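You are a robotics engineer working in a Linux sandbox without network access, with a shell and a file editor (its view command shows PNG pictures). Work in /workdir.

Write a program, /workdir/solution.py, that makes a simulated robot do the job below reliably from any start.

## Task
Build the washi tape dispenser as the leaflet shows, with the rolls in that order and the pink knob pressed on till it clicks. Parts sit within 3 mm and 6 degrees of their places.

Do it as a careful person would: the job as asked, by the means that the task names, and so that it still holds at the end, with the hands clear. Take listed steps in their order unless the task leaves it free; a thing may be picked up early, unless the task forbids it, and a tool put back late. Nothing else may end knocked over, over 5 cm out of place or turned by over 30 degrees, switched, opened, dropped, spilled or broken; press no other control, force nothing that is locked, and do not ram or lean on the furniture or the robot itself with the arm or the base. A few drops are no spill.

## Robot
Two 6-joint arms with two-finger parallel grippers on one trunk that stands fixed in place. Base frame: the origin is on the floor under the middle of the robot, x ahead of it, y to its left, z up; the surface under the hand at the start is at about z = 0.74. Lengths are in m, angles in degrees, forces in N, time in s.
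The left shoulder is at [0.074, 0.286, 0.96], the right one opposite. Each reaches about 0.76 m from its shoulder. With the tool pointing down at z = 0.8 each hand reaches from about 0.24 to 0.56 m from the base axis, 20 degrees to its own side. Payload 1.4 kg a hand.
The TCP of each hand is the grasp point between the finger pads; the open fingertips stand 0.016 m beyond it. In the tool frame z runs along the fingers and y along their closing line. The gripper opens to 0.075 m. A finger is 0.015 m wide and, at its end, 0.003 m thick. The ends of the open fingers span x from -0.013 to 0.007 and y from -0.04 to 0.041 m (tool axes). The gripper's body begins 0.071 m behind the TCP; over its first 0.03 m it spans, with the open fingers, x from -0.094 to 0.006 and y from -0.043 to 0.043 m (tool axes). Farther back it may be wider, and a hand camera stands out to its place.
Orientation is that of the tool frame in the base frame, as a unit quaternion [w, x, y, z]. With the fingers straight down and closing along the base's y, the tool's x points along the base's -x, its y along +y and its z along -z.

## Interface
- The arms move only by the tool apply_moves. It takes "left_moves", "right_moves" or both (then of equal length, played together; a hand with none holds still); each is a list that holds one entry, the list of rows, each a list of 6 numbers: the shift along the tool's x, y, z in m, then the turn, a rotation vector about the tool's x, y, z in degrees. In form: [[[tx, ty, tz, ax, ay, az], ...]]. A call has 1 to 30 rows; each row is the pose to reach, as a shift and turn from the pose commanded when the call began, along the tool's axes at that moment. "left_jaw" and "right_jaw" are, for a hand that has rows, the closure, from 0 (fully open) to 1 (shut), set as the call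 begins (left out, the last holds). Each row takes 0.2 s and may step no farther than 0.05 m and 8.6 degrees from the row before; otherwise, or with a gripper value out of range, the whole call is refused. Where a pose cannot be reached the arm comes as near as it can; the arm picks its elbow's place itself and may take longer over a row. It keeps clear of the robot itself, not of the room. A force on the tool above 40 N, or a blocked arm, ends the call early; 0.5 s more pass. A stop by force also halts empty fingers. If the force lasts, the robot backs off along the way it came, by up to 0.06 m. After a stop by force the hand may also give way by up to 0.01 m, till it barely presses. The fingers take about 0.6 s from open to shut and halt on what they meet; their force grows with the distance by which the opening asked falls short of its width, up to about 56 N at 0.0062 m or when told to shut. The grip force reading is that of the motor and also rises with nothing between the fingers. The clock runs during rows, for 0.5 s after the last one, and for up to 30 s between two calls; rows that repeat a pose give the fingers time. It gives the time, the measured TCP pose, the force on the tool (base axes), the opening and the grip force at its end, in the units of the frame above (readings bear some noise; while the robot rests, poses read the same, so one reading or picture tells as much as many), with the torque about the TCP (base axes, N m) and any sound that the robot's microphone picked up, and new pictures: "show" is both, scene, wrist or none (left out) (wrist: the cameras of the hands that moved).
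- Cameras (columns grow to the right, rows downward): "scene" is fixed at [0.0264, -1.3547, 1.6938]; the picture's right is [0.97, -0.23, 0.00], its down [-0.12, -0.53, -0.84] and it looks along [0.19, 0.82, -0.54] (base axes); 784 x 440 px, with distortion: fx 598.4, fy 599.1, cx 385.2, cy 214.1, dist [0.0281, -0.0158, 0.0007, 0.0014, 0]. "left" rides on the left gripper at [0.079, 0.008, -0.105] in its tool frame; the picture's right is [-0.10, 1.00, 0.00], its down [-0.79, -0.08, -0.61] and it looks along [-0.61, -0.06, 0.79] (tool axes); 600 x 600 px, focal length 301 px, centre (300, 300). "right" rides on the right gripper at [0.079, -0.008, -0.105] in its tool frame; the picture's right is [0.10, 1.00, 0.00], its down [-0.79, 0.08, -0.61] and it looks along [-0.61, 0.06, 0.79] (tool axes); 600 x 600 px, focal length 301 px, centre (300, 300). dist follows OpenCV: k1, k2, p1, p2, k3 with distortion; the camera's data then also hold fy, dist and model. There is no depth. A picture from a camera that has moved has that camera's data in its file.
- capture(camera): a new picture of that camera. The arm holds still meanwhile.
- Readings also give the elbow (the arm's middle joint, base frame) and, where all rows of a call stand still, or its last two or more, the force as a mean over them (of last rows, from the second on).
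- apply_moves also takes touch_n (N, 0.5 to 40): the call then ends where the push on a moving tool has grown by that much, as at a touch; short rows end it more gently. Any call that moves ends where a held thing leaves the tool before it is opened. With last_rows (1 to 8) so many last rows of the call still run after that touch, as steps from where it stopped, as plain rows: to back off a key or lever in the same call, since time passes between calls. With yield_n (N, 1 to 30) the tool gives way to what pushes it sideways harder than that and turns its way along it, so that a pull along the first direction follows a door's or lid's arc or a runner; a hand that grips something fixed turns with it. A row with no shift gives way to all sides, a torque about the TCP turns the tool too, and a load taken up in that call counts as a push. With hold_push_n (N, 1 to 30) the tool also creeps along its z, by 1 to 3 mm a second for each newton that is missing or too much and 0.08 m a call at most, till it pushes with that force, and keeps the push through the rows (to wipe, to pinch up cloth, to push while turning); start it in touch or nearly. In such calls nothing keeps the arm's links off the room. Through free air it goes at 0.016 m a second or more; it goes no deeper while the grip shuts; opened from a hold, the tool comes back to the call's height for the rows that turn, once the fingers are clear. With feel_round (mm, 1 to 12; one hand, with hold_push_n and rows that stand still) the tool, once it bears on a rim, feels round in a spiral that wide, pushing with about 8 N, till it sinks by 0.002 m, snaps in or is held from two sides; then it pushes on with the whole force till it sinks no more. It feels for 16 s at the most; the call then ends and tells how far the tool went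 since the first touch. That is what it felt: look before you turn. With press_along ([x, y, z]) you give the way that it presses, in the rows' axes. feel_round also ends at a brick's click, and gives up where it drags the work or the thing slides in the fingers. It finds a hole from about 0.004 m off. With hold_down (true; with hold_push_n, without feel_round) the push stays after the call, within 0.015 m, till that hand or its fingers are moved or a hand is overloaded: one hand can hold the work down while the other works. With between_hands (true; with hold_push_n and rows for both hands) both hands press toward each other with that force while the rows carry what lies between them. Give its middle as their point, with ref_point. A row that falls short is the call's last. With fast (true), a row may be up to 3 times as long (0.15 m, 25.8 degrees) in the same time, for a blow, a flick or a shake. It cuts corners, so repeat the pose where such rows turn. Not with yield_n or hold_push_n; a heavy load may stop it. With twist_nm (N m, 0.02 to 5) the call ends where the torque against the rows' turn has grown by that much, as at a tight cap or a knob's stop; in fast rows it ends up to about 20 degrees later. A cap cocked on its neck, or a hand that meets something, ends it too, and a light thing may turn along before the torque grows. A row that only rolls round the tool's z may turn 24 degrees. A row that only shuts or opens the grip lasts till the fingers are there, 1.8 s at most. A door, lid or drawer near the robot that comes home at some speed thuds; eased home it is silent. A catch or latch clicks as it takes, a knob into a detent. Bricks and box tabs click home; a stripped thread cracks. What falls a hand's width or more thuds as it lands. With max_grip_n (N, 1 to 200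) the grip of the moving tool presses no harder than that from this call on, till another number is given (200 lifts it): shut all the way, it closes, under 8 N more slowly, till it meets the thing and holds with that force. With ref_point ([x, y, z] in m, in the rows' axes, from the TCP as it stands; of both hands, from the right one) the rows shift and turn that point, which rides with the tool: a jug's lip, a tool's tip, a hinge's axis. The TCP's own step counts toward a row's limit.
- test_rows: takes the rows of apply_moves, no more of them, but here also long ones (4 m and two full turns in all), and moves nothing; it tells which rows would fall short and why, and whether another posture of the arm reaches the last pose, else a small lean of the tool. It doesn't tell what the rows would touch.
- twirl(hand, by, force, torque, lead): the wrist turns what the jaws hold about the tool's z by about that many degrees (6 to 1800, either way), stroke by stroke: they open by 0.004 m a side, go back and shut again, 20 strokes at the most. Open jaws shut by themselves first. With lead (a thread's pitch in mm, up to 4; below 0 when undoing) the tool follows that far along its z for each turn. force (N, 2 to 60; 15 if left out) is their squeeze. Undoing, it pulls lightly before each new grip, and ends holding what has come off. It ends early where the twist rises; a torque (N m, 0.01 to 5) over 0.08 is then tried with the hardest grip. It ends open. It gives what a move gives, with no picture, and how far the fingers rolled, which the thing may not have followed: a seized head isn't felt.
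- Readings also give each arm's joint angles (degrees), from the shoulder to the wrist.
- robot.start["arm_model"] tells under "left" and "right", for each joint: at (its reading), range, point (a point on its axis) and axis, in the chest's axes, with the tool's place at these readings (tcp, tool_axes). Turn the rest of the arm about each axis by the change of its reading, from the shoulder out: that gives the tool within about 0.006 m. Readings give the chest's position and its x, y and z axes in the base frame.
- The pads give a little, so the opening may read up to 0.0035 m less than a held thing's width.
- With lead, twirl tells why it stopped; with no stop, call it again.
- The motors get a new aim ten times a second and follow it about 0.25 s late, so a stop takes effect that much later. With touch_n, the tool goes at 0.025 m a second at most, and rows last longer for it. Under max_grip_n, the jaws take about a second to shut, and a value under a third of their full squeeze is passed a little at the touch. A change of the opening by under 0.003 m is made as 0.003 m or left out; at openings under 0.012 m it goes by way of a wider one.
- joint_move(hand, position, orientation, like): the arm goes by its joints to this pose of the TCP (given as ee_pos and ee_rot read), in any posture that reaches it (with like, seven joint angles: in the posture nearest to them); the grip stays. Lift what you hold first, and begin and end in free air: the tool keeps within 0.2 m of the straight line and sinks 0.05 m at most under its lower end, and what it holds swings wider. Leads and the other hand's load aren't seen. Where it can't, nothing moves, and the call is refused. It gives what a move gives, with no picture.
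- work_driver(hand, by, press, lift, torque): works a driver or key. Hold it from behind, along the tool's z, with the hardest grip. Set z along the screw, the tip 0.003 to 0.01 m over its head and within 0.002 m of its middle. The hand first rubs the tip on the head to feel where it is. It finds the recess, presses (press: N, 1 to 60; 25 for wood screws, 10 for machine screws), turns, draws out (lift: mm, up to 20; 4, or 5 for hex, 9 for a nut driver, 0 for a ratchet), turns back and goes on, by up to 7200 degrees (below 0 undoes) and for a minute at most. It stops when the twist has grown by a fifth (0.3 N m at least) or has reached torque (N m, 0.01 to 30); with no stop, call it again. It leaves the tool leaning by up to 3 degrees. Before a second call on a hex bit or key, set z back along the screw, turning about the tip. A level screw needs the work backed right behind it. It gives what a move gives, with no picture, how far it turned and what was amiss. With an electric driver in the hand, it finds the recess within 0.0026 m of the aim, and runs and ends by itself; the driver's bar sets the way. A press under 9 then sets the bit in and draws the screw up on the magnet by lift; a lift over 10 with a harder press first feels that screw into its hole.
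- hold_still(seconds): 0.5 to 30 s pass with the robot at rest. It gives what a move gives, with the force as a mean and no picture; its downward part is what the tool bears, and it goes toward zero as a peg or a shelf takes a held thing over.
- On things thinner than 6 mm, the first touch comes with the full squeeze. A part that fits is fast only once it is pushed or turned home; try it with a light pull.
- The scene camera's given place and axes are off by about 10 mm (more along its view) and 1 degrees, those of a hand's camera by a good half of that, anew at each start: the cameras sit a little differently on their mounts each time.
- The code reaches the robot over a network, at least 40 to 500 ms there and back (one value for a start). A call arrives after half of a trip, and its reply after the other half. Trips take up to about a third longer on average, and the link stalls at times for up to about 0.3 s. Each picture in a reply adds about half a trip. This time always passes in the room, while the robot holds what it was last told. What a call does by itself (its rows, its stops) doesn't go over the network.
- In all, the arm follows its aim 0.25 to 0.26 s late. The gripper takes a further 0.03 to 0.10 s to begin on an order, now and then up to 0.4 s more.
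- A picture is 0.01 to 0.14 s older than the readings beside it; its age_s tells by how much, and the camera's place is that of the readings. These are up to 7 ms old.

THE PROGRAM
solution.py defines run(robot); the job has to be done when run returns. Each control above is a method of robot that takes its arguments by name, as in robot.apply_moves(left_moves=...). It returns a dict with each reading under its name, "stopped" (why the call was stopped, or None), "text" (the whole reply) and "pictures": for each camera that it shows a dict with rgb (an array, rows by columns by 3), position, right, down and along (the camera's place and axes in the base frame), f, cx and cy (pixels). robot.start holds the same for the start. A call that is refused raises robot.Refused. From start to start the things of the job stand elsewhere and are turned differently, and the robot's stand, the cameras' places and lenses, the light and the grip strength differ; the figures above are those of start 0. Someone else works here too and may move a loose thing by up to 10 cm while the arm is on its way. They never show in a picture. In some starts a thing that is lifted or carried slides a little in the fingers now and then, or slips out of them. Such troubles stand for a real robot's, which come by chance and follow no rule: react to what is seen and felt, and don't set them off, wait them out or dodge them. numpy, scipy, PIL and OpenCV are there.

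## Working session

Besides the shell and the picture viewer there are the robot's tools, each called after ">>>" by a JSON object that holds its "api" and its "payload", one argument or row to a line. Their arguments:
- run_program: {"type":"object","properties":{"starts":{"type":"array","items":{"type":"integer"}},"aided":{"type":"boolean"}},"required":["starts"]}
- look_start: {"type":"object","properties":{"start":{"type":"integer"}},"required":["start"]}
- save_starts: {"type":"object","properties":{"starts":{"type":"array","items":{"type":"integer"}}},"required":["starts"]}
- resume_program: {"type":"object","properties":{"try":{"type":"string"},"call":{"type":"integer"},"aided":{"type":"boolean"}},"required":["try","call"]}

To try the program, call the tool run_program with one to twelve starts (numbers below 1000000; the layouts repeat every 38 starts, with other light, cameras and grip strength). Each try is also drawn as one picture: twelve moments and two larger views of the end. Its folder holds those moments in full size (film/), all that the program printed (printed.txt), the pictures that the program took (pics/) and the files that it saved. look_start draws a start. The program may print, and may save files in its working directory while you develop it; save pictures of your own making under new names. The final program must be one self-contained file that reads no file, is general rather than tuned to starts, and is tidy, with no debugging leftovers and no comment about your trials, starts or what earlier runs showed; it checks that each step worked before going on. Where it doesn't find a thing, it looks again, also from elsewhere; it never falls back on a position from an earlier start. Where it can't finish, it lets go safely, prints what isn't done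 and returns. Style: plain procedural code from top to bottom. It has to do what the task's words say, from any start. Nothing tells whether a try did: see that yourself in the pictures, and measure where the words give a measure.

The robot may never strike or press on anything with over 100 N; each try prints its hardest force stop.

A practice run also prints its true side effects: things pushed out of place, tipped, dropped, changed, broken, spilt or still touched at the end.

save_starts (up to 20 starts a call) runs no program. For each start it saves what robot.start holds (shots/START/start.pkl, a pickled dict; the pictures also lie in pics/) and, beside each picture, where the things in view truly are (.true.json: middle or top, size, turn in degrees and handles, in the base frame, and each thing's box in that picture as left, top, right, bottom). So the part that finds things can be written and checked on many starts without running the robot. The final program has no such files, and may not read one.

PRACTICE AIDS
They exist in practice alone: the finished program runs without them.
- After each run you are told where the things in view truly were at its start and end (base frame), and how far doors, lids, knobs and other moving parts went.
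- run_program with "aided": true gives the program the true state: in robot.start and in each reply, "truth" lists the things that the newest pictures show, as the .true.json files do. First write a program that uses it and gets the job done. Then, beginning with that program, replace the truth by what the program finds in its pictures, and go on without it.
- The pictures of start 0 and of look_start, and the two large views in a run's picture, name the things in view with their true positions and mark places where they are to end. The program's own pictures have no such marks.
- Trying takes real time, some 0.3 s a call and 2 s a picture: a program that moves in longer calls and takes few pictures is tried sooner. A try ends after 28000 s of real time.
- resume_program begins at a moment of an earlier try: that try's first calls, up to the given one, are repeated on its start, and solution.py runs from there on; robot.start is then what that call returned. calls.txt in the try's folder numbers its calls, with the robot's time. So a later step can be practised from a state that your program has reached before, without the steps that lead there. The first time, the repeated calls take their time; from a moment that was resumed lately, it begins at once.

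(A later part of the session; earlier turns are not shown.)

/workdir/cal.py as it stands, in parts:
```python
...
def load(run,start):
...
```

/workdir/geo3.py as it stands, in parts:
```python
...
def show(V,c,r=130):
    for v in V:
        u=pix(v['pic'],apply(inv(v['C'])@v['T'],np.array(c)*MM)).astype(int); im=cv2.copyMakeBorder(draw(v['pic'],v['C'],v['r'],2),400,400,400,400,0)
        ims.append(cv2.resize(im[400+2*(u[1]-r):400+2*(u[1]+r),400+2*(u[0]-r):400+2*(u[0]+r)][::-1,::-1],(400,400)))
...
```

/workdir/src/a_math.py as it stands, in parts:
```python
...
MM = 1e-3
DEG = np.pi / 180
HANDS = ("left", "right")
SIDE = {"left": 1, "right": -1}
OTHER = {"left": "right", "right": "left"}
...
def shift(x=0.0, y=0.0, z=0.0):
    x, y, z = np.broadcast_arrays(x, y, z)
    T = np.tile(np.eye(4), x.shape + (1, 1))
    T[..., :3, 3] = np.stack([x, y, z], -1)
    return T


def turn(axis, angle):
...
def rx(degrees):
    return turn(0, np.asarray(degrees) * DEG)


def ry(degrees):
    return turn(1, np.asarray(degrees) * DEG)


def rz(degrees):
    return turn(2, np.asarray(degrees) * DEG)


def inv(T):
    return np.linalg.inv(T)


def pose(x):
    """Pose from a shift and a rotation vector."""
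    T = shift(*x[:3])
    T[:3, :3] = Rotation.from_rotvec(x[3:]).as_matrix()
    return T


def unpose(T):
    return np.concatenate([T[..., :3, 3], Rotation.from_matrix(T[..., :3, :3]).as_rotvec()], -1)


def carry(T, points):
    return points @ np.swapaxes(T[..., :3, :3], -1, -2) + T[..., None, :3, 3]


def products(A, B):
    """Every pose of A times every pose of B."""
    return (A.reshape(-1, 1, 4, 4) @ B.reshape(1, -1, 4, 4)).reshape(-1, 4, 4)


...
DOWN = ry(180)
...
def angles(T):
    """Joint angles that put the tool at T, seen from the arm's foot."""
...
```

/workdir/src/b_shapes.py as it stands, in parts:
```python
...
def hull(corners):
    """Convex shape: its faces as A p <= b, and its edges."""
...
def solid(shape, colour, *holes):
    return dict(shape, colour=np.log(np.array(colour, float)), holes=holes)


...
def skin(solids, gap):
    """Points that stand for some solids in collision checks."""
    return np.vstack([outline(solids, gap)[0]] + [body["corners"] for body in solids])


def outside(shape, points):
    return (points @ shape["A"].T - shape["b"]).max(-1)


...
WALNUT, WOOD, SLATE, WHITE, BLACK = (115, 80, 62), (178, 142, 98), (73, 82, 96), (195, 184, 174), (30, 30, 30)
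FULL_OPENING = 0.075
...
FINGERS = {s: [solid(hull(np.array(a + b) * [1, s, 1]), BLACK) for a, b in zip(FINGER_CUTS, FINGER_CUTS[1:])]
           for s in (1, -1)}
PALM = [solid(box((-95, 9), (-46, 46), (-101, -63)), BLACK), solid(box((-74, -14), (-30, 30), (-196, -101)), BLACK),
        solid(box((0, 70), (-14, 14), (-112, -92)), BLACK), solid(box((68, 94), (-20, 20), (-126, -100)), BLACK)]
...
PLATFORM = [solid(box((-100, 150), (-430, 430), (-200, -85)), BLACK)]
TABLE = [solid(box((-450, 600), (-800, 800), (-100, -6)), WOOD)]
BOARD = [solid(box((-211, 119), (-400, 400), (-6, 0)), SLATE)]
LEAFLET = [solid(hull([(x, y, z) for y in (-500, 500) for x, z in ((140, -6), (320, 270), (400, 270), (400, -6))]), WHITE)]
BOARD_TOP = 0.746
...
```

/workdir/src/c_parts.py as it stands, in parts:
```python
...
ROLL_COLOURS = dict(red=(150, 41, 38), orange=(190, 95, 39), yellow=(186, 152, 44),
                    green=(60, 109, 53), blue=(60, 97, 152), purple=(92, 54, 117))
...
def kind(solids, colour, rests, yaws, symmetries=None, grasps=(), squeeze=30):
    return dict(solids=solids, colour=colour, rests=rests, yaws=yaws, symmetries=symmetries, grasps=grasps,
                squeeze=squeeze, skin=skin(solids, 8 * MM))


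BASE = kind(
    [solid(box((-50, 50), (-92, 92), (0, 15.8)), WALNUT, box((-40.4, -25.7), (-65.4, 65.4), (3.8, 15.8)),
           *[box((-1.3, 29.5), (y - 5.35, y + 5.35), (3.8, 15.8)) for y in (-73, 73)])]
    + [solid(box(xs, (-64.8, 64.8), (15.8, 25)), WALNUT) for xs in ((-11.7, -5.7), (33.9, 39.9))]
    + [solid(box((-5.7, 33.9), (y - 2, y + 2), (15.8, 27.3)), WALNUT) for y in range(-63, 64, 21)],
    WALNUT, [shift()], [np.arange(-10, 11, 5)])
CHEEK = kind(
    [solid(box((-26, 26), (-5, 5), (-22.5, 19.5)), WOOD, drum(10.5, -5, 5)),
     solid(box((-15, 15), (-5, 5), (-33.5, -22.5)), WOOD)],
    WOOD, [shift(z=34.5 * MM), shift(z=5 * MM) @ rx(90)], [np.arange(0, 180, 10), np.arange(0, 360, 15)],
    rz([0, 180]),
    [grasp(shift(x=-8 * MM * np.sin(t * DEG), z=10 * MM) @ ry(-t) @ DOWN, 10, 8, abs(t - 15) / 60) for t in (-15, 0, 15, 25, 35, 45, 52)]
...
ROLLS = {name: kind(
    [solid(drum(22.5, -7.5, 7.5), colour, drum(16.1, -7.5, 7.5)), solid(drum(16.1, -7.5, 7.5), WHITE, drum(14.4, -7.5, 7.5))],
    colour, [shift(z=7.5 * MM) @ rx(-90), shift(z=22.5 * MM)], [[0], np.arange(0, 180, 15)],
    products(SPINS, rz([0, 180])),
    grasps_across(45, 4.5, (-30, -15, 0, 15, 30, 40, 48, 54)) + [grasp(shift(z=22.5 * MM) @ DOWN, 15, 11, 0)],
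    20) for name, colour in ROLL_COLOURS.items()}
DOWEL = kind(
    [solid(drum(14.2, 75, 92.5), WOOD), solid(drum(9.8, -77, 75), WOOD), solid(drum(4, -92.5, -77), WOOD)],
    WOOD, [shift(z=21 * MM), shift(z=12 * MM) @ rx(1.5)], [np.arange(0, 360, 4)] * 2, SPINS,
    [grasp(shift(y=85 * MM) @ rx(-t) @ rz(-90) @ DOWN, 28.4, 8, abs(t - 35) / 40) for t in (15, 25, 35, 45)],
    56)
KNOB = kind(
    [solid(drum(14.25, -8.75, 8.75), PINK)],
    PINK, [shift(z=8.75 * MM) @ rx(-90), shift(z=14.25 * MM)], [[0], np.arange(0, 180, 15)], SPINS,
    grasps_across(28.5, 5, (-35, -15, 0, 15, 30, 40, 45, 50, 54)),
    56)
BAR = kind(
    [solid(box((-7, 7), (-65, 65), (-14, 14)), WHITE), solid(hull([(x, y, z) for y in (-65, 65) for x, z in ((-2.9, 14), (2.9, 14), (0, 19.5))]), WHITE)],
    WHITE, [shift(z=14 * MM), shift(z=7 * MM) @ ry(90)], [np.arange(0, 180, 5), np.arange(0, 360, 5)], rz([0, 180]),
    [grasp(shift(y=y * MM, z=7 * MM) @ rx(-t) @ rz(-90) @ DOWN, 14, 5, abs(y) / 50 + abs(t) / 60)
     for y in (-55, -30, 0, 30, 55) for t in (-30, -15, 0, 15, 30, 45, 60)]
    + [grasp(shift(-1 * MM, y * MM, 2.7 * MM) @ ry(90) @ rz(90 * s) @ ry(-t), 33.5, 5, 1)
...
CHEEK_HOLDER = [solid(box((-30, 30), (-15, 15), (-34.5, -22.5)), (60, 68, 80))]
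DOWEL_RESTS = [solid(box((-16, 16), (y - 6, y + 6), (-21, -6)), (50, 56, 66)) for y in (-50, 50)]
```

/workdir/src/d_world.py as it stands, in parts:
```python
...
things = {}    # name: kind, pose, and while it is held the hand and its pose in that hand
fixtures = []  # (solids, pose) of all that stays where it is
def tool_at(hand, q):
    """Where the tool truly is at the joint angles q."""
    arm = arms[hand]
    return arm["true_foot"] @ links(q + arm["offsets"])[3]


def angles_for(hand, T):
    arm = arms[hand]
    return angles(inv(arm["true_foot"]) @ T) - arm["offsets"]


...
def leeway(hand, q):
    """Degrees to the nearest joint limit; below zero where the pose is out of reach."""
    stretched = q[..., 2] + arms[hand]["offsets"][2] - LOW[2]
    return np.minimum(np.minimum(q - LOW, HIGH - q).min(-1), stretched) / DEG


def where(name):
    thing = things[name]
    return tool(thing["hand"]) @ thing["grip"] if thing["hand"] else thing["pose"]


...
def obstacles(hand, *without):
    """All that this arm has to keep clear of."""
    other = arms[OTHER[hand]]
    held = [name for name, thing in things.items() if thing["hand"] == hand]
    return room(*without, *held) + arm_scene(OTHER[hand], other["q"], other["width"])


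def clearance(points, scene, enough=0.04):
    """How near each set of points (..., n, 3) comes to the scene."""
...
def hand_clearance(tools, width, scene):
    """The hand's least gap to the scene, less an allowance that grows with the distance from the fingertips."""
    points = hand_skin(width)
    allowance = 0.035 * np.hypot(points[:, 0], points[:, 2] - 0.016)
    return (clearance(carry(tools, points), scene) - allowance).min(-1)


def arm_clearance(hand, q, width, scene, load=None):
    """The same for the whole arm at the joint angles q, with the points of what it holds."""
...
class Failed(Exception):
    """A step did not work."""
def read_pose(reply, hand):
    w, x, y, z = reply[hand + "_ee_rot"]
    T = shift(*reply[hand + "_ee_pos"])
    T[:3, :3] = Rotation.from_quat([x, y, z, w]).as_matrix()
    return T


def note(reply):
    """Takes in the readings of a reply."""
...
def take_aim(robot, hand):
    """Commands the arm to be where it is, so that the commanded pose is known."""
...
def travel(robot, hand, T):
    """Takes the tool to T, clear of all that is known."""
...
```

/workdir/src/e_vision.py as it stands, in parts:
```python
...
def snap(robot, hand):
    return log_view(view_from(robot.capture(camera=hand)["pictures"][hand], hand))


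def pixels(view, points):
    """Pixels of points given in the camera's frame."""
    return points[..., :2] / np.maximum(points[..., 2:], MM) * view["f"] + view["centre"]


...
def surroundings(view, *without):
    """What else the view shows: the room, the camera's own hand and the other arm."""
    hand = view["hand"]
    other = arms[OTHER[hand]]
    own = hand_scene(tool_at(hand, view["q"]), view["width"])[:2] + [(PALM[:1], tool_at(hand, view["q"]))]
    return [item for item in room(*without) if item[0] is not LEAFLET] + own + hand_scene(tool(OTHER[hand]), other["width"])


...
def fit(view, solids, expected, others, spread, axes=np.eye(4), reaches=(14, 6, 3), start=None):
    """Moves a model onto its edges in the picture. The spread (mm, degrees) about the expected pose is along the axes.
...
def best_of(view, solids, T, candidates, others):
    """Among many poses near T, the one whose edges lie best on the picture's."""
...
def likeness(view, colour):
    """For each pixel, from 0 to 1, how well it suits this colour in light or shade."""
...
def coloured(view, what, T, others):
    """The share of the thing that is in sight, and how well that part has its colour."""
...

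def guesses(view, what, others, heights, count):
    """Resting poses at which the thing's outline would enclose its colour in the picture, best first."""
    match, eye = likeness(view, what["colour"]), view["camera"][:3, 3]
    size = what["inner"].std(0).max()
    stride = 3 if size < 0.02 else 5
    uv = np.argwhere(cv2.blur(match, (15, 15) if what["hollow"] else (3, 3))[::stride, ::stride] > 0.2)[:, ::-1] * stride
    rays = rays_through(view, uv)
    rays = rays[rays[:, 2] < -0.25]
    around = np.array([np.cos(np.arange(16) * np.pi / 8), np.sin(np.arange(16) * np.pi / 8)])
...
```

```bash
cd /workdir && python3 - <<'EOF'
import re
p='src/c_parts.py'; s=open(p).read()
s=s.replace('''    return dict(solids=solids, colour=colour, rests=rests, yaws=yaws, symmetries=symmetries, grasps=grasps,
                squeeze=squeeze, skin=skin(solids, 8 * MM))
''','''    points = skin(solids, 8 * MM)
    inner = np.random.default_rng(0).uniform(points.min(0), points.max(0), (3000, 3))
    within = [np.all([outside(body, inner) < -1.2 * MM] + [outside(hole, inner) > 2 * MM for hole in body["holes"]], 0)
              for body in solids]
    return dict(solids=solids, colour=colour, rests=rests, yaws=yaws, symmetries=symmetries, grasps=grasps,
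                squeeze=squeeze, skin=points, inner=inner[np.any(within, 0)][:70], hollow=colour in ROLL_COLOURS.values())
''')
open(p,'w').write(s)
p='src/b_shapes.py'; s=open(p).read()
s=s.replace("(-100, -6)), WOOD)]","(-100, -10)), WOOD)]").replace("(-400, 400), (-6, 0)), SLATE)]","(-400, 400), (-10, -4)), SLATE)]")
open(p,'w').write(s)
p='src/d_world.py'; s=open(p).read()
s=s.replace("allowance = 0.035 *","allowance = 0.06 *")
open(p,'w').write(s)
EOF
cat > src/f_survey.py <<'EOF'


# ---------------------------------------------------------------- calibration
# The readings are off by joint offsets, a shifted foot and a shifted camera. The open fingers in the picture tell
# where the camera sits, and pictures of the dispenser's base from several sides tell the rest.

def begin(robot):
    start = robot.start
    for hand in HANDS:
        axes, picture = start["arm_model"][hand]["point"], start["pictures"][hand]
        foot = shift(*(np.array(start["chest position"]) + [axes[0][0], axes[0][1], axes[1][2]]))
        camera = shift(*picture["position"])
        camera[:3, :3] = Rotation.from_matrix(np.c_[picture["right"], picture["down"], picture["along"]]).as_matrix()
        mount = inv(read_pose(start, hand)) @ camera
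        arms[hand] = dict(foot=foot, true_foot=foot, offsets=np.zeros(6), mount=mount, given_mount=mount, q=np.zeros(6),
                          park=angles(inv(foot) @ shift(0.28, 0.47 * SIDE[hand], 0.97) @ DOWN), views=[])
    note(start)
    kinds = {"base": BASE, "dowel": DOWEL, "left cheek": CHEEK, "right cheek": CHEEK, "bar": BAR, "knob": KNOB, **ROLLS}
    things.update({name: dict(kind=what, pose=None, hand=None, grip=None) for name, what in kinds.items()})
    fixtures[:] = [(PLATFORM, shift(z=arms["left"]["foot"][2, 3])), (TABLE, shift(0.6, 0, BOARD_TOP))]
    for hand in HANDS:
        take_aim(robot, hand)


def place_base(T):
    things["base"]["pose"] = T
    fixtures[2:4] = [(BOARD, T), (LEAFLET, T)]


def rough_base(view, expected):
    """The base's pose in a view whose camera may be some degrees off."""
    X = inv(view["camera"]) @ expected
    sight = X[:3, 3] / np.linalg.norm(X[:3, 3])
    grid = np.arange(-0.17, 0.171, 0.012)
    turns = products(products(turn(0, grid), turn(1, grid)), np.array([pose(np.r_[0, 0, 0, sight * a * DEG]) for a in (-7, -3.5, 0, 3.5, 7)]))
    others = surroundings(view, "base")[-6:]
    T = best_of(view, BASE["solids"], expected, view["camera"] @ turns @ X, [(BOARD, expected)] + others)
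    return fit(view, BASE["solids"], expected, [(BOARD, T)] + others, (20, 20, 20, 6, 6, 6), reaches=(16, 10, 6, 3, 3), start=T)


def find_base(robot, hand):
    for x, y, pitch in ((0.42, 0.14, 30), (0.46, 0.0, 35), (0.36, 0.25, 20), (0.36, 0.05, 15)):
        travel(robot, hand, shift(x, y * SIDE[hand], 0.98) @ ry(-pitch) @ DOWN)
        view = snap(robot, hand)
        found = [rough_base(view, T) for T in guesses(view, BASE, [BOARD_TOP], 3)]
        T, share = max(found, key=lambda item: item[1], default=(None, 0))
        if share > 0.6:
            arms[hand]["views"].append(dict(view, base=inv(view["camera"]) @ T))
            return T
    raise Failed("the dispenser's base is not in sight")


def base_views(hand, count):
    """Tool poses that show the base, as unlike each other as the arm allows."""
    turns = products(products(rz(np.arange(-100, 101, 20)), ry(-np.arange(-10, 51, 15))), rx([-25, 0, 25]) @ DOWN)
    tools = shift(*things["base"]["pose"][:3, 3]) @ products(turns, shift(x=[-0.015, -0.03], z=[-0.12, -0.19]))
    q = angles_for(hand, tools)
    q = q[(leeway(hand, q) > 8) & (tools[:, 2, 3] > BOARD_TOP + 0.10)]
    q = q[arm_clearance(hand, q, FULL_OPENING, obstacles(hand)) > 0.025]
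    chosen = [arms[hand]["q"]]
    for _ in range(count):
        chosen.append(q[np.linalg.norm((q[:, None] - chosen) * [2, 1, 1, 1, 1.5, 0.7], axis=2).min(1).argmax()])
    return tool_at(hand, np.array(sorted(chosen[1:], key=lambda q: q[5])))


def calibrate_mount(hand, views):
    """The camera's place on the hand, from the fingers' outline in the mean of some views."""
    arm = arms[hand]
    view = dict(views[0], image=np.mean([view["image"] for view in views], 0), camera=arm["given_mount"])
    shapes = [[hull(body["corners"] / MM + [0, s * view["width"] / 2 / MM, 0]) for body in FINGERS[s]] for s in (1, -1)]
    tips, roots = [[solid(shape, BLACK) for finger in shapes for shape in finger[part]] for part in (slice(2), slice(2, 3))]
    across, along = np.arange(-14, 15) * MM, np.arange(-20, 21, 2) * MM
    shifts = view["camera"] @ shift(*np.meshgrid(across, across, along)).reshape(-1, 4, 4) @ inv(view["camera"])
    T = best_of(view, tips, shift(), shifts, [(roots + PALM[:1], shift())])
    T, share = fit(view, tips, shift(), [(roots + PALM[:1], T)], (6, 6, 8, 0.4, 0.4, 0.4), reaches=(5, 3, 3), start=T)
    arm["finger_mount"] = inv(T) @ arm["given_mount"] if share > 0.5 else None
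    log("mount", hand, share, unpose(inv(arm["given_mount"]) @ inv(T) @ arm["given_mount"]) / ([MM] * 3 + [DEG] * 3))


def calibrate():
    """Fits both arms' errors and the base's place to all views of the base."""
    base = things["base"]["pose"]
    scale = np.r_[np.tile([3 * DEG] * 6 + [9 * MM] * 3 + [0.4 * DEG] * 3 + [4 * MM] * 3 + [0.5 * DEG] * 3, 2), 0.1, 0.1, 10 * DEG]
    hands = [hand for hand in HANDS if arms[hand]["views"]]
    angles_seen = {hand: np.array([view["q"] for view in arms[hand]["views"]]) for hand in hands}
    bases_seen = {hand: np.array([view["base"] for view in arms[hand]["views"]]) for hand in hands}

    def adopt(x):
        for hand, errors in zip(HANDS, (x * scale)[:36].reshape(2, 3, 6)):
            arm = arms[hand]
            arm.update(offsets=errors[0], true_foot=arm["foot"] @ pose(errors[1]), mount=arm["given_mount"] @ pose(errors[2]))
        dx, dy, yaw = (x * scale)[36:]
        return shift(base[0, 3] + dx, base[1, 3] + dy, BOARD_TOP) @ turn(2, yaw)

    def misfit(x):
        T, misses = adopt(x), [x]
        for hand in hands:
            arm = arms[hand]
            seen = tool_at(hand, angles_seen[hand]) @ arm["mount"] @ bases_seen[hand]
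            misses.append((unpose(inv(T) @ seen) / ([1.0 * MM] * 3 + [0.3 * DEG] * 3)).ravel())
            if arm.get("finger_mount") is not None:
                misses.append(unpose(inv(arm["mount"]) @ arm["finger_mount"]) / ([0.7 * MM] * 3 + [0.3 * DEG] * 3))
        return np.concatenate(misses)

    result = least_squares(misfit, np.zeros(39), loss="soft_l1", f_scale=2.0, max_nfev=25)
    place_base(adopt(result.x))
    log("calibrated", np.sqrt(np.mean(result.fun[39:] ** 2)), things["base"]["pose"][:3, 3], (result.x * scale)[:36] / np.tile([DEG] * 6 + ([MM] * 3 + [DEG] * 3) * 2, 2))


def calibrate_arm(robot, hand):
    arm = arms[hand]
    T = find_base(robot, hand)
    if things["base"]["pose"] is None:
        place_base(shift(T[0, 3], T[1, 3], BOARD_TOP))
    calibrate()
    views = []
    for target in base_views(hand, 6):
        travel(robot, hand, target)
        view = snap(robot, hand)
        views.append(view)
        T, share = rough_base(view, things["base"]["pose"])
        log("base view", share)
        if share > 0.6:
            arm["views"].append(dict(view, base=inv(view["camera"]) @ T))
            calibrate()
    calibrate_mount(hand, views)
    calibrate()


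# ---------------------------------------------------------------- finding the parts

def measure(view, name, expected, spread, axes=np.eye(4), reaches=(14, 6, 3)):
    """A thing's pose near where it is expected, and from 0 to 1 how surely it is there."""
    what, others = things[name]["kind"], surroundings(view, name)
    T, share = fit(view, what["solids"], expected, others, spread, axes, reaches)
    in_sight, match = coloured(view, what, T, others)
    log("measure", name, share, in_sight, match, unpose(T @ shift(*-expected[:3, 3]) @ inv(expected @ shift(*-expected[:3, 3])))[3:] / DEG, (T - expected)[:3, 3] / MM)
    return T, share * min(1, match / 0.8) * min(1, in_sight / 0.4)


def spot(views, name, heights=(BOARD_TOP,)):
    """Searches views for a thing that lies about. Notes its pose and tells whether it was found."""
    what, found = things[name]["kind"], []
    taken = [(other["kind"]["solids"], where(key)) for key, other in things.items() if key != name and other["pose"] is not None]
    for view in views:
        for T in guesses(view, what, heights, 4 if what is CHEEK else 2):
            if clearance(carry(T, what["inner"]), taken).min() > -4 * MM and (what is not CHEEK or on_its_side(name, T)):
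                T, sureness = measure(view, name, T, (10, 10, 5, 8, 8, 10), reaches=(8, 5, 3))
                found.append((sureness, sureness - 0.3 * np.linalg.norm((T - view["camera"])[:3, 3]), T))
    sureness, _, T = max(found, key=lambda item: item[1], default=(0, 0, None))
    if sureness > 0.55:
        things[name]["pose"] = T
    return sureness > 0.55


def on_its_side(name, T):
    other = things["right cheek" if name == "left cheek" else "left cheek"]
    return other["pose"] is not None and name in seen_before or (T[1, 3] - things["base"]["pose"][1, 3]) * SIDE[name.split()[0]] > 0


seen_before = set()


def overviews(robot, hand, places):
    """Views of the table from places given as (x, y) from the base, towards this hand's side, and the tool's pitch."""
    base, views = things["base"]["pose"], []
    for x, y, pitch in places:
        target = shift(min(base[0, 3] + x, 0.56), base[1, 3] + y * SIDE[hand], 0.96) @ ry(-pitch) @ DOWN
        try:
            travel(robot, hand, target)
        except Failed:
            continue
        views.append(snap(robot, hand))
    return views


def survey(robot):
    views = []
    for hand in HANDS:
        park(robot, OTHER[hand])
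        calibrate_arm(robot, hand)
        views += overviews(robot, hand, [(-0.17, 0.06, 0), (-0.02, 0.22, 20), (-0.17, 0.28, 0)])
    for view in views:
        view["camera"] = tool_at(view["hand"], view["q"]) @ arms[view["hand"]]["mount"]
    for name in list(things)[1:]:
        if spot(views, name):
            seen_before.add(name)
    for name, stand in (("left cheek", CHEEK_HOLDER), ("right cheek", CHEEK_HOLDER), ("dowel", DOWEL_RESTS)):
        if name in seen_before:
            T = where(name)
            fixtures.append((stand, shift(*T[:3, 3]) @ turn(2, np.arctan2(-T[0, 1], T[1, 1]))))
EOF
sed -i 's/def guesses(view, what, others, heights, count)/def guesses(view, what, heights, count)/' src/e_vision.py
cat > src/z_debug.py <<'EOF'


# DEBUG
import pickle, time, os
np.set_printoptions(precision=2, suppress=True, linewidth=200)
DBG = dict(n=0, f=None, t0=time.time(), clock=0, calls=0, truth={})
def log(*a):
    if DBG['f'] is None: DBG['f'] = open('log.txt', 'w', buffering=1)
    print(f"[{DBG['calls']} {DBG['clock']:.0f}s {time.time()-DBG['t0']:.0f}r]", *[round(float(x), 2) if isinstance(x, float) else x for x in a], file=DBG['f'])
def log_reply(hand, reply):
    DBG['clock'] = reply['clock']
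    extra = [l for l in reply['text'].split('\n') if not l.startswith(('left_', 'right_', 'chest', 'clock', 'left joints allow', 'right joints allow', 'stops so far'))]
    if extra: log('TEXT', hand, extra)
    for k in reply:
        if 'sound' in k or 'heard' in k: log('KEY', k, reply[k])
def log_view(view):
    view['n'] = DBG['n']; DBG['n'] += 1
    log('VIEW', view['n'], view['hand'])
    cv2.imwrite(f"v{view['n']:03d}.jpg", view['image'][::-1, ::-1, ::-1].clip(0, 255).astype(np.uint8), [1, 95])
    state = dict(view={k: v for k, v in view.items() if k != 'image'}, things={n: {k: v for k, v in t.items() if k != 'kind'} for n, t in things.items()},
                 arms={h: {k: v for k, v in a.items() if k != 'views'} for h, a in arms.items()}, fixtures=[([k for k, v in globals().items() if v is s][0], T) for s, T in fixtures], calls=DBG['calls'])
    pickle.dump(state, open(f"v{view['n']:03d}.pkl", 'wb'))
    return view
def log_fit(view, T, points, good):
    if 'n' not in view: return
    with open(f"v{view['n']:03d}.fit", 'ab') as f: pickle.dump((pixels(view, carry(inv(view['camera']) @ T, points)), good), f)
class Counting:
    def __init__(s, r): s.r = r; s.start = r.start; s.Refused = r.Refused
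    def __getattr__(s, k):
        f = getattr(s.r, k)
        def g(*a, **b):
            DBG['calls'] += 1
            return f(*a, **b)
        return g
EOF
cat > build.py <<'EOF'
import sys,glob
parts=sorted(glob.glob('/workdir/src/[a-y]_*.py'))+['/workdir/src/z_debug.py']
s=''.join(open(p).read() for p in parts)
open('/workdir/lib.py','w').write(s)
if len(sys.argv)>1: s+='\n\n'+open(sys.argv[1]).read()
else: s+='\n\n_run = run\ndef run(robot):\n    _run(Counting(robot))\n'
open('/workdir/solution.py','w').write(s)
EOF
mkdir -p exp; cat > exp/survey.py <<'EOF'
def run(robot):
    robot=Counting(robot); begin(robot); survey(robot)
    for n,t in things.items(): log(n, None if t['pose'] is None else (t['pose'][:3,3]*1000,t['pose'][:3,1]))
    pickle.dump({n:t['pose'] for n,t in things.items()},open('found.pkl','wb'))
EOF
python3 build.py exp/survey.py && python3 -c "import solution"
cat > show.py <<'EOF'
import sys,pickle,cv2,numpy as np,os
# show.py run cols scale n[:x0,y0,x1,y1] ...
run,cols,sc=sys.argv[1],int(sys.argv[2]),float(sys.argv[3]); ims=[]
for a in sys.argv[4:]:
    n,*c=a.split(':'); raw=n.endswith('r'); n=int(n.rstrip('r')); im=cv2.imread(f'runs/{run}/v{n:03d}.jpg'); im=(255*(im/255.)**0.75).astype(np.uint8)
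    im=cv2.resize(im,None,fx=sc,fy=sc,interpolation=cv2.INTER_CUBIC if sc>1 else cv2.INTER_AREA)
    if os.path.exists(f'runs/{run}/v{n:03d}.fit') and not raw:
        f=open(f'runs/{run}/v{n:03d}.fit','rb')
        while True:
            try: uv,good=pickle.load(f)
            except EOFError: break
            for u,g in zip(uv,good): cv2.circle(im,tuple(((599.5-u)*sc*16-8).astype(int).tolist()),12 if sc>1 else 6,(0,255,0) if g else (0,0,255),-1,cv2.LINE_AA,4)
    if c:
        x0,y0,x1,y1=[int(int(v)*sc) for v in c[0].split(',')]; im=im[y0:y1,x0:x1].copy()
    cv2.putText(im,str(n),(4,18),0,0.6,(255,255,0),2); ims.append(im)
H=max(i.shape[0] for i in ims); W=max(i.shape[1] for i in ims)
ims=[cv2.copyMakeBorder(i,0,H-i.shape[0],0,W-i.shape[1],0) for i in ims]
while len(ims)%cols: ims.append(0*ims[0])
cv2.imwrite('v/m.jpg',np.vstack([np.hstack(ims[i:i+cols]) for i in range(0,len(ims),cols)]),[1,90])
EOF
```

```text
(no output)
```

>>> {"api": "run_program", "payload": {
  "starts": [0]
}}

```text
start 0: the program ran to its end; ended at 84 s after 44 calls; force stops 0; side effects: none; picture: runs/009_start0/film.png
truly, at the start (base frame, m): dispenser cheek middle [0.29, 0.2, 0.773], turned -90.0 degrees; dispenser cheek middle [0.29, -0.14, 0.773], turned -90.0 degrees; patterned roll middle [0.322, -0.294, 0.753], turned 170.0 degrees; patterned roll middle [0.538, 0.149, 0.753], turned 106.0 degrees; patterned roll middle [0.514, -0.215, 0.753], turned -54.0 degrees; patterned roll middle [0.483, 0.283, 0.753], turned -63.0 degrees; patterned roll middle [0.497, -0.133, 0.753], turned -130.0 degrees; patterned roll middle [0.325, 0.295, 0.753], turned 110.0 degrees; dowel middle [0.263, 0.031, 0.767], turned 0.0 degrees; tear bar middle [0.382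, 0.202, 0.762], turned 88.0 degrees; end knob middle [0.208, 0.025, 0.753], turned 154.0 degrees; taping board middle [0.38, 0.03, 0.751], turned -90.0 degrees; dispenser base middle [0.426, 0.03, 0.76], turned -90.0 degrees; tape dispenser leaflet middle [0.699, -0.06, 0.873], turned -86.0 degrees
truly, at the end (base frame, m): dispenser cheek middle [0.29, 0.2, 0.773], turned -90.0 degrees; dispenser cheek middle [0.29, -0.14, 0.773], turned -90.0 degrees; patterned roll middle [0.322, -0.294, 0.753], turned 170.0 degrees; patterned roll middle [0.538, 0.149, 0.753], turned 106.0 degrees; patterned roll middle [0.514, -0.215, 0.753], turned -54.0 degrees; patterned roll middle [0.483, 0.283, 0.753], turned -63.0 degrees; patterned roll middle [0.497, -0.133, 0.753], turned -130.0 degrees; patterned roll middle [0.325, 0.295, 0.753], turned 110.0 degrees; dowel middle [0.263, 0.031, 0.767], turned 0.0 degrees; tear bar middle [0.382, 0.202, 0.762], turned 88.0 degrees; end knob middle [0.208, 0.025, 0.753], turned 154.0 degrees; taping board middle [0.38, 0.03, 0.751], turned -90.0 degrees; dispenser base middle [0.426, 0.03, 0.76], turned -90.0 degrees
```

```bash
cd /workdir && grep -v "VIEW" runs/009_start0/log.txt | cut -c1-260 | awk '!/calibrated/ || NR%6==0' | head -90; python3 show.py 009_start0 5 0.5 $(seq 0 19)
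```

```text
 -0.    0.    0.  ]
[7 13s 10r] base view 0.6
  0.    0.    0.  ]
[9 16s 12r] base view 0.68
   0.    -0.     0.    -0.     0.     0.    -0.     0.  ]
[11 19s 15r] base view 0.96
  -0.    -0.    -0.    -0.     0.     0.    -0.    -0.  ]
[13 23s 17r] base view 1.0
  -0.    -0.     0.    -0.     0.    -0.     0.     0.  ]
[15 28s 21r] base view 1.0
 -0.    0.   -0.  ]
[17 33s 24r] base view 1.0
  -0.    -0.    -0.     0.    -0.    -0.    -0.     0.  ]
[17 33s 24r] mount left 1.0 [ -2.64  -5.48 -12.65   0.28  -0.08   0.03]
  -0.     0.     0.     0.     0.     0.     0.     0.  ]
[26 49s 35r] calibrated 3.53 [0.42 0.03 0.75] [  0.68  -0.68   0.82   2.75  -0.88  -0.1    1.39  -3.23  -0.31   0.77   0.15   0.01  -1.86  -5.22 -12.26   0.42   0.07  -0.13   0.87   0.45   0.27  -0.06  -0.3   -1.58  -1.42   3.22  -0.69  -0.02
   0.     0.02   0.65  -0.19  -0.17  -0.    -0.03   0.  ]
[28 52s 38r] base view 1.0
  -0.15   0.01   5.27   0.93   4.39   0.08   0.26   0.04]
[30 55s 41r] base view 0.99
[30 55s 41r] calibrated 3.2 [0.42 0.04 0.75] [  0.91  -0.68   0.82   2.74  -0.88  -0.1    1.28  -0.47  -0.29   0.77   0.15   0.02  -1.85  -5.23 -12.26   0.42   0.07  -0.13   0.47   0.28   0.71  -0.45   0.56  -1.27  -1.26   0.47   0.81  -0.27
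  -0.12   0.01   5.52   0.2    4.26   0.12   0.17  -0.02]
[32 60s 45r] base view 1.0
  -0.12   0.01   3.78   0.87   5.64   0.4    0.23   0.08]
[34 64s 48r] base view 0.98
[34 64s 49r] calibrated 2.95 [0.42 0.04 0.75] [  0.83  -0.68   0.82   2.74  -0.88  -0.1    1.33  -1.47  -0.3    0.77   0.15   0.01  -1.85  -5.23 -12.26   0.42   0.07  -0.13   0.61   0.31   0.58  -0.15   0.27  -1.56  -1.33   1.47   1.85  -0.39
  -0.16   0.01   3.48   0.36   5.56   0.45   0.25   0.1 ]
[36 68s 52r] base view 0.99
  -0.23   0.01   4.86  -0.42   6.05   0.48   0.18   0.01]
[38 71s 55r] base view 1.0
[38 71s 55r] calibrated 2.75 [0.42 0.04 0.75] [  0.89  -0.68   0.82   2.74  -0.88  -0.11   1.53  -0.15  -0.29   0.77   0.15   0.02  -1.85  -5.23 -12.26   0.42   0.07  -0.13   0.8    0.5    0.03   0.17   0.22  -1.7   -1.54   0.14   1.4   -0.4
  -0.19   0.01   4.82  -0.46   6.28   0.51   0.2    0.03]
[38 71s 55r] mount right 1.0 [ 4.68 -1.73  9.28  0.48  0.14 -0.08]
  -0.08   0.01   4.71  -1.66   7.59   0.57   0.22   0.  ]
[44 83s 65r] measure dowel 0.87 1.0 0.98466086 [1.74 7.14 1.47] [ 1.09  2.08 -1.09]
[44 83s 66r] measure dowel 0.43 1.0 0.988101 [ 2.61 -0.02  1.1 ] [-2.32 12.79 -0.44]
[44 83s 67r] measure dowel 0.44 1.0 0.94936675 [-0.13 -0.08 -1.42] [3.98 1.53 0.13]
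[44 83s 68r] measure dowel 0.73 1.0 0.9999908 [ 0.56 -0.19 -0.49] [4.34 2.84 0.81]
[44 83s 68r] measure dowel 0.33 1.0 0.9714079 [ 2.67 -1.03  0.31] [-1.87  0.64 -1.43]
[44 83s 69r] measure dowel 0.88 1.0 0.9846608 [0.6  3.64 1.15] [ 0.7   2.95 -1.32]
[44 83s 69r] measure dowel 0.23 1.0 0.9999245 [-0.2  -0.03  0.22] [-0.24 -0.13 -0.17]
[44 83s 70r] measure dowel 0.29 1.0 0.99940187 [3.77 0.55 1.03] [2.38 2.44 1.51]
[44 83s 72r] measure dowel 0.67 1.0 0.9999974 [-3.29  0.03 -7.7 ] [-0.61 -7.77 -0.84]
[44 83s 72r] measure dowel 0.26 0.8 0.9833764 [-1.07 -1.24  3.45] [-2.66  2.44 -0.26]
[44 83s 72r] measure left cheek 0.07 0.97 0.9264035 [-0.82 -0.38 -0.78] [-0.6   2.38  0.12]
[44 83s 72r] measure left cheek 0.08 0.89 0.97699434 [ 0.19 -0.78 -0.46] [-2.21 -2.52 -0.17]
[44 83s 72r] measure left cheek 0.0 0.99 0.9470105 [0. 0. 0.] [0. 0. 0.]
[44 83s 72r] measure left cheek 0.06 1.0 0.97972304 [-0.05  0.08  0.65] [1.15 0.22 0.03]
[44 83s 73r] measure left cheek 0.42 1.0 0.4956416 [-8.77 -4.04  1.13] [ 4.12 -7.46 -0.09]
[44 83s 73r] measure left cheek 0.16 0.87 0.99882114 [ 0.66 -5.94 -0.97] [-1.66 -1.86 -0.27]
[44 83s 73r] measure left cheek 0.04 0.84 0.99763614 [-0.07  1.35 -0.16] [-3.71 -0.23 -0.04]
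[44 83s 73r] measure left cheek 0.0 0.97 0.925441 [ 0.  0. -0.] [0. 0. 0.]
[44 83s 73r] measure left cheek 0.0 0.93 0.996097 [0. 0. 0.] [0. 0. 0.]
[44 83s 73r] measure left cheek 0.07 0.97 0.99192375 [-1.92  0.28 -3.31] [-0.69 -2.84 -0.27]
[44 83s 73r] measure left cheek 0.08 1.0 0.9890323 [-4.19  2.76  0.82] [-0.78  0.94  0.04]
[44 83s 73r] measure left cheek 0.02 1.0 0.8519327 [ 0.5   0.13 -0.58] [-0.45 -1.29 -0.08]
[44 83s 75r] measure right cheek 0.09 1.0 0.8535907 [-0.82 -0.87  1.35] [ 4.68 -7.11  2.96]
[44 83s 75r] measure right cheek 0.17 1.0 0.8054805 [-0.38 -1.75  0.04] [ 6.62 -6.99  3.11]
[44 83s 76r] measure right cheek 0.16 1.0 0.8012878 [ 2.39 -3.55  2.77] [ 4.13 -2.05  0.21]
[44 83s 76r] measure right cheek 0.16 1.0 0.8882407 [-4.06 -2.46  1.07] [ 3.06 -0.13  0.14]
[44 83s 76r] measure right cheek 0.05 1.0 0.8826028 [0.4  1.84 3.32] [-4.42  0.08 -0.6 ]
[44 83s 76r] measure right cheek 0.16 1.0 0.93100095 [ 0.61 -5.2  -1.95] [-2.98 -2.72 -1.61]
[44 83s 76r] measure right cheek 0.03 0.97 0.9351825 [-0.06  0.39 -3.56] [-1.56 -0.93 -0.4 ]
[44 83s 76r] measure right cheek 0.03 0.73 0.9485059 [0.31 1.15 3.75] [-4.66  1.55  0.25]
[44 83s 76r] measure bar 0.48 0.89 0.7056033 [ 5.68 -0.46  8.18] [-3.48  0.39  2.75]
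[44 83s 76r] measure bar 0.26 0.87 0.5565523 [12.22  7.5   1.16] [-0.02  0.24 -0.65]
[44 83s 76r] measure bar 0.89 1.0 0.7856694 [-0.05 -1.17 -0.86] [-2.72  0.5  -1.94]
[44 83s 76r] measure bar 0.64 1.0 0.6714118 [-1.94 -1.1  -1.69] [-3.52  3.77 -2.07]
[44 83s 76r] measure bar 0.71 0.94 0.3181419 [ 2.85 -1.82  0.81] [-4.79 -1.77 -0.78]
[44 83s 76r] measure bar 0.25 0.96 0.37312162 [ 0.17  0.28 -1.05] [-8.11 -0.89 -1.45]
[44 83s 77r] measure bar 0.31 1.0 0.6142354 [ 0.45 -6.12  9.05] [ 1.99 -2.2  -1.42]
[44 83s 77r] measure bar 0.77 1.0 0.4285588 [4.62 7.59 7.93] [-9.55  2.17 -0.33]
[44 83s 77r] measure bar 0.66 0.81 0.75438595 [-14.92  -2.41  -2.28] [ 2.38  9.36 -1.26]
[44 83s 77r] measure bar 0.05 0.97 0.88235295 [ 0.75 -0.33  1.96] [ 0.54  3.13 -0.78]
[44 83s 77r] measure knob 0.37 1.0 0.98403656 [ 9.56 -1.81  2.24] [ 0.45  3.39 -2.89]
[44 83s 77r] measure knob 0.62 1.0 0.99249214 [-0.72 -1.66  0.53] [-0.55  1.72 -2.66]
[44 83s 77r] measure knob 0.39 0.74 0.90407395 [-1.85 -1.81  9.81] [ 0.68  2.9  -0.57]
[44 83s 77r] measure knob 0.65 0.93 0.8393862 [ 2.66  1.61 -1.02] [-3.15  3.99 -0.9 ]
[44 83s 77r] measure knob 0.39 1.0 0.9999307 [0.21 7.83 7.66] [-0.86  0.25 -0.09]
[44 83s 77r] measure knob 0.81 1.0 0.9973621 [ 2.21 -4.95  0.02] [-1.9  -0.38 -0.13]
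[44 83s 77r] measure knob 0.6 0.74 0.9724458 [-5.75 -1.78 -2.98] [ 1.31 -0.07 -1.61]
[44 83s 77r] measure knob 0.84 0.84 0.90819865 [  0.55 -18.36   0.4 ] [-3.53 -1.87 -0.29]
[44 83s 78r] measure green 0.6 1.0 0.59174144 [  9.76   2.85 -13.17] [ 2.07  1.99 -1.83]
[44 83s 78r] measure green 0.98 1.0 0.7520636 [0.5  0.01 1.86] [-0.68 -0.09 -1.51]
[44 83s 78r] measure green 0.47 1.0 0.6030387 [ 14.79   1.1  -10.08] [-0.37  0.42 -0.03]
[44 83s 78r] measure blue 0.53 0.43 0.63500607 [  0.65  -1.27 -13.68] [7.91 4.1  1.46]
[44 83s 78r] measure blue 0.68 1.0 0.5524559 [-3.93 -2.29  5.06] [ 2.95 -4.37  3.07]
[44 83s 78r] measure blue 0.87 1.0 0.65786445 [-0.25 -1.58 -5.04] [ 2.7   1.71 -2.24]
[44 83s 78r] measure blue 0.6 0.77 0.52287006 [-3.22  3.46  4.33] [ 7.41 -8.05 -0.43]
[44 83s 78r] measure blue 0.32 1.0 0.45585054 [ 2.23 -6.29 -2.78] [ 0.67 -3.55 -1.27]
```

View /workdir/v/m.jpg

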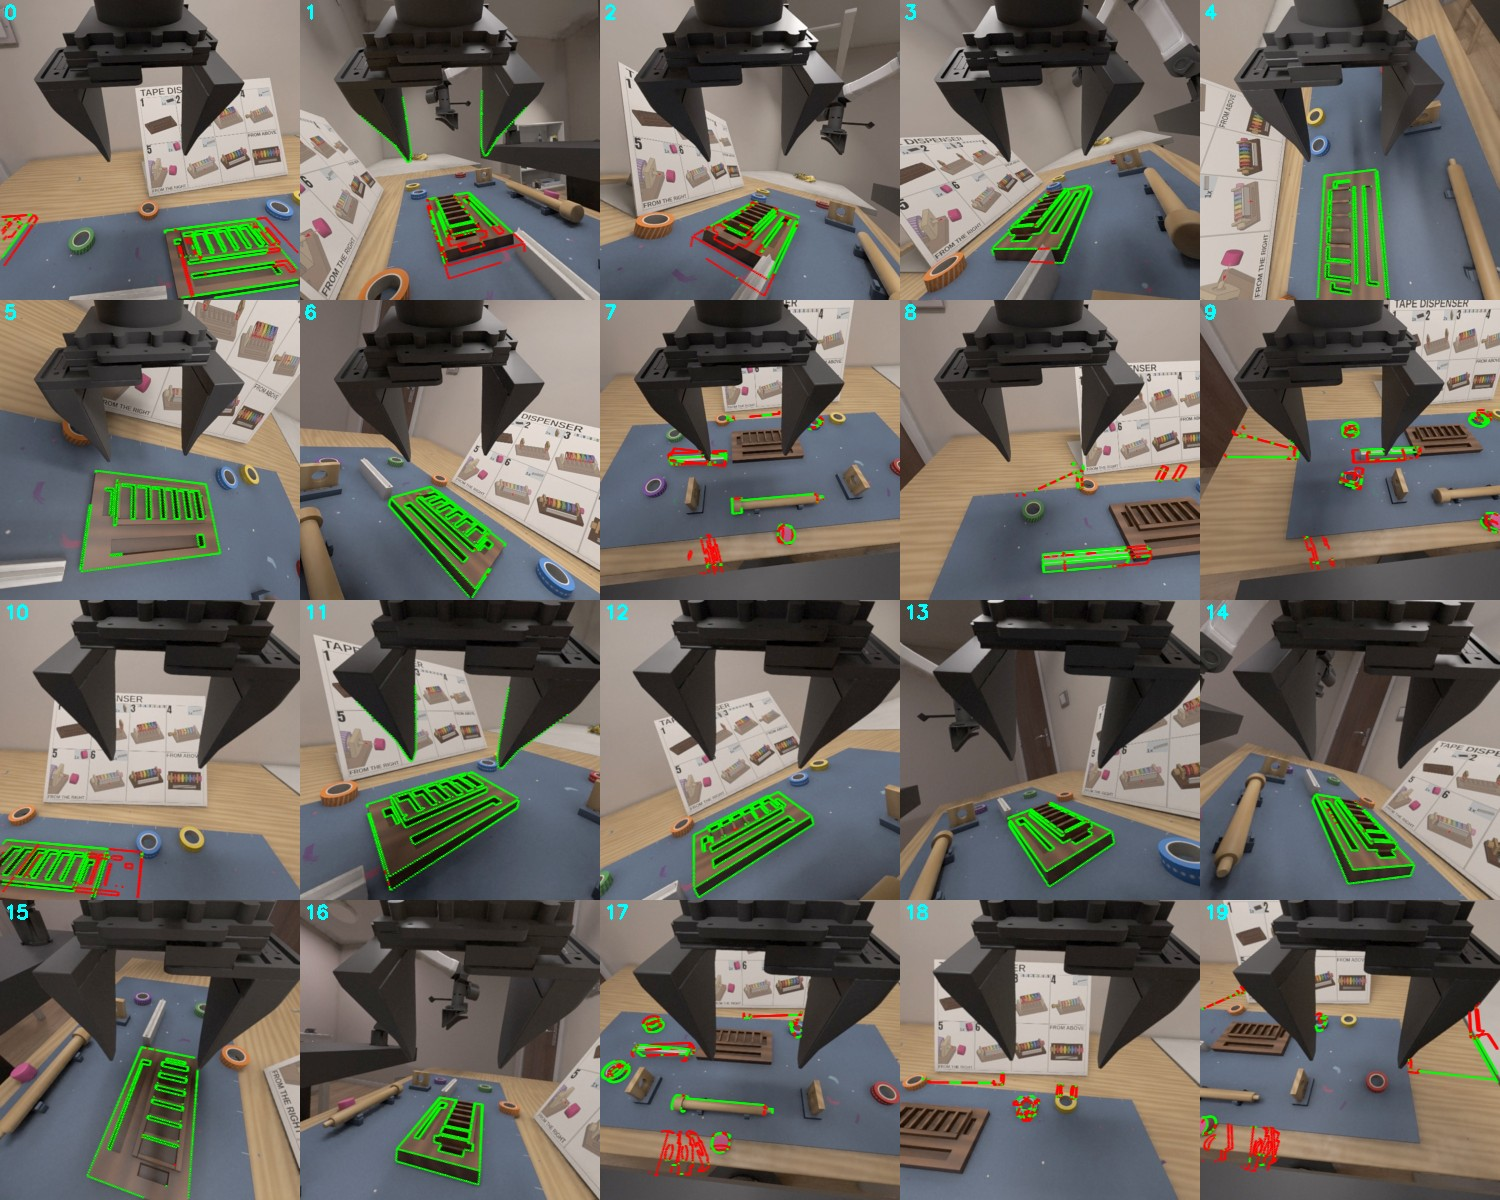

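```bash
cd /workdir && cat > off.py <<'EOF'
import os,sys
exec(open('/workdir/lib.py').read())
import lib as _l
FITS=[]
def log(*a):
    if VERB: print(*[round(float(x),2) if isinstance(x,(float,np.floating)) else x for x in a])
VERB=False
def log_fit(view,T,points,good): FITS.append((view,pixels(view,carry(inv(view['camera'])@T,points)),good))
KINDS={"base": BASE, "dowel": DOWEL, "left cheek": CHEEK, "right cheek": CHEEK, "bar": BAR, "knob": KNOB, **ROLLS}
def load(run,n,state=True):
    s=pickle.load(open(f'/workdir/runs/{run}/v{n:03d}.pkl','rb')); v=s['view']
    v['image']=np.ascontiguousarray(cv2.imread(f'/workdir/runs/{run}/v{n:03d}.jpg')[::-1,::-1,::-1]).astype(np.float32)
    if state:
        things.clear(); things.update({k:dict(t,kind=KINDS[k]) for k,t in s['things'].items()})
        arms.clear(); arms.update({h:dict(a,views=[]) for h,a in s['arms'].items()})
        fixtures[:]=[(globals()[k],T) for k,T in s['fixtures']]
    return v
def pic(view,sc=1,crop=None,fits=True,im=None):
    im=view['image'] if im is None else im
    im=(255*(im[::-1,::-1,::-1].clip(0,255)/255.)**0.75).astype(np.uint8); im=cv2.resize(im,None,fx=sc,fy=sc,interpolation=cv2.INTER_CUBIC if sc>1 else cv2.INTER_AREA)
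    for v,uv,good in FITS if fits else []:
        if v is view:
            for u,g in zip(uv,good): cv2.circle(im,tuple(((599.5-u)*sc*16-8).astype(int).tolist()),12 if sc>1 else 6,(0,255,0) if g else (0,0,255),-1,cv2.LINE_AA,4)
    if crop: x0,y0,x1,y1=[int(c*sc) for c in crop]; im=im[y0:y1,x0:x1]
    return im
def sheet(ims,cols):
    H=max(i.shape[0] for i in ims); W=max(i.shape[1] for i in ims)
    ims=[cv2.copyMakeBorder(i,0,H-i.shape[0],0,W-i.shape[1],0) for i in ims]
    while len(ims)%cols: ims.append(0*ims[0])
    cv2.imwrite('/workdir/v/m.jpg',np.vstack([np.hstack(ims[i:i+cols]) for i in range(0,len(ims),cols)]),[1,90])
EOF
sed -i '/^import lib as _l/d' off.py
cat > /tmp/t.py <<'EOF'
exec(open('/workdir/off.py').read())
v=load('009_start0',7)
ims=[pic(v,1,(0,200,600,600))]
for c in (WOOD,WALNUT,WHITE,ROLL_COLOURS['blue'],ROLL_COLOURS['purple']): ims.append(pic(v,1,(0,200,600,600),im=np.dstack([likeness(v,c)]*3)*255))
sheet(ims,3)
im=v['image'][::-1,::-1]
for n,(x,y) in dict(cheekside=(505,355),cheektop=(520,350),cheek2=(197,385),cheek2top=(186,380),table=(300,570),dowel=(350,397),dowelside=(350,408)).items(): print(n,im[y,x])
EOF
python3 /tmp/t.py
```

```text
cheekside [58. 45. 29.]
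cheektop [165. 123.  81.]
cheek2 [25. 22. 17.]
cheek2top [74. 56. 36.]
table [68. 66. 67.]
dowel [126.  96.  62.]
dowelside [121.  94.  65.]
```

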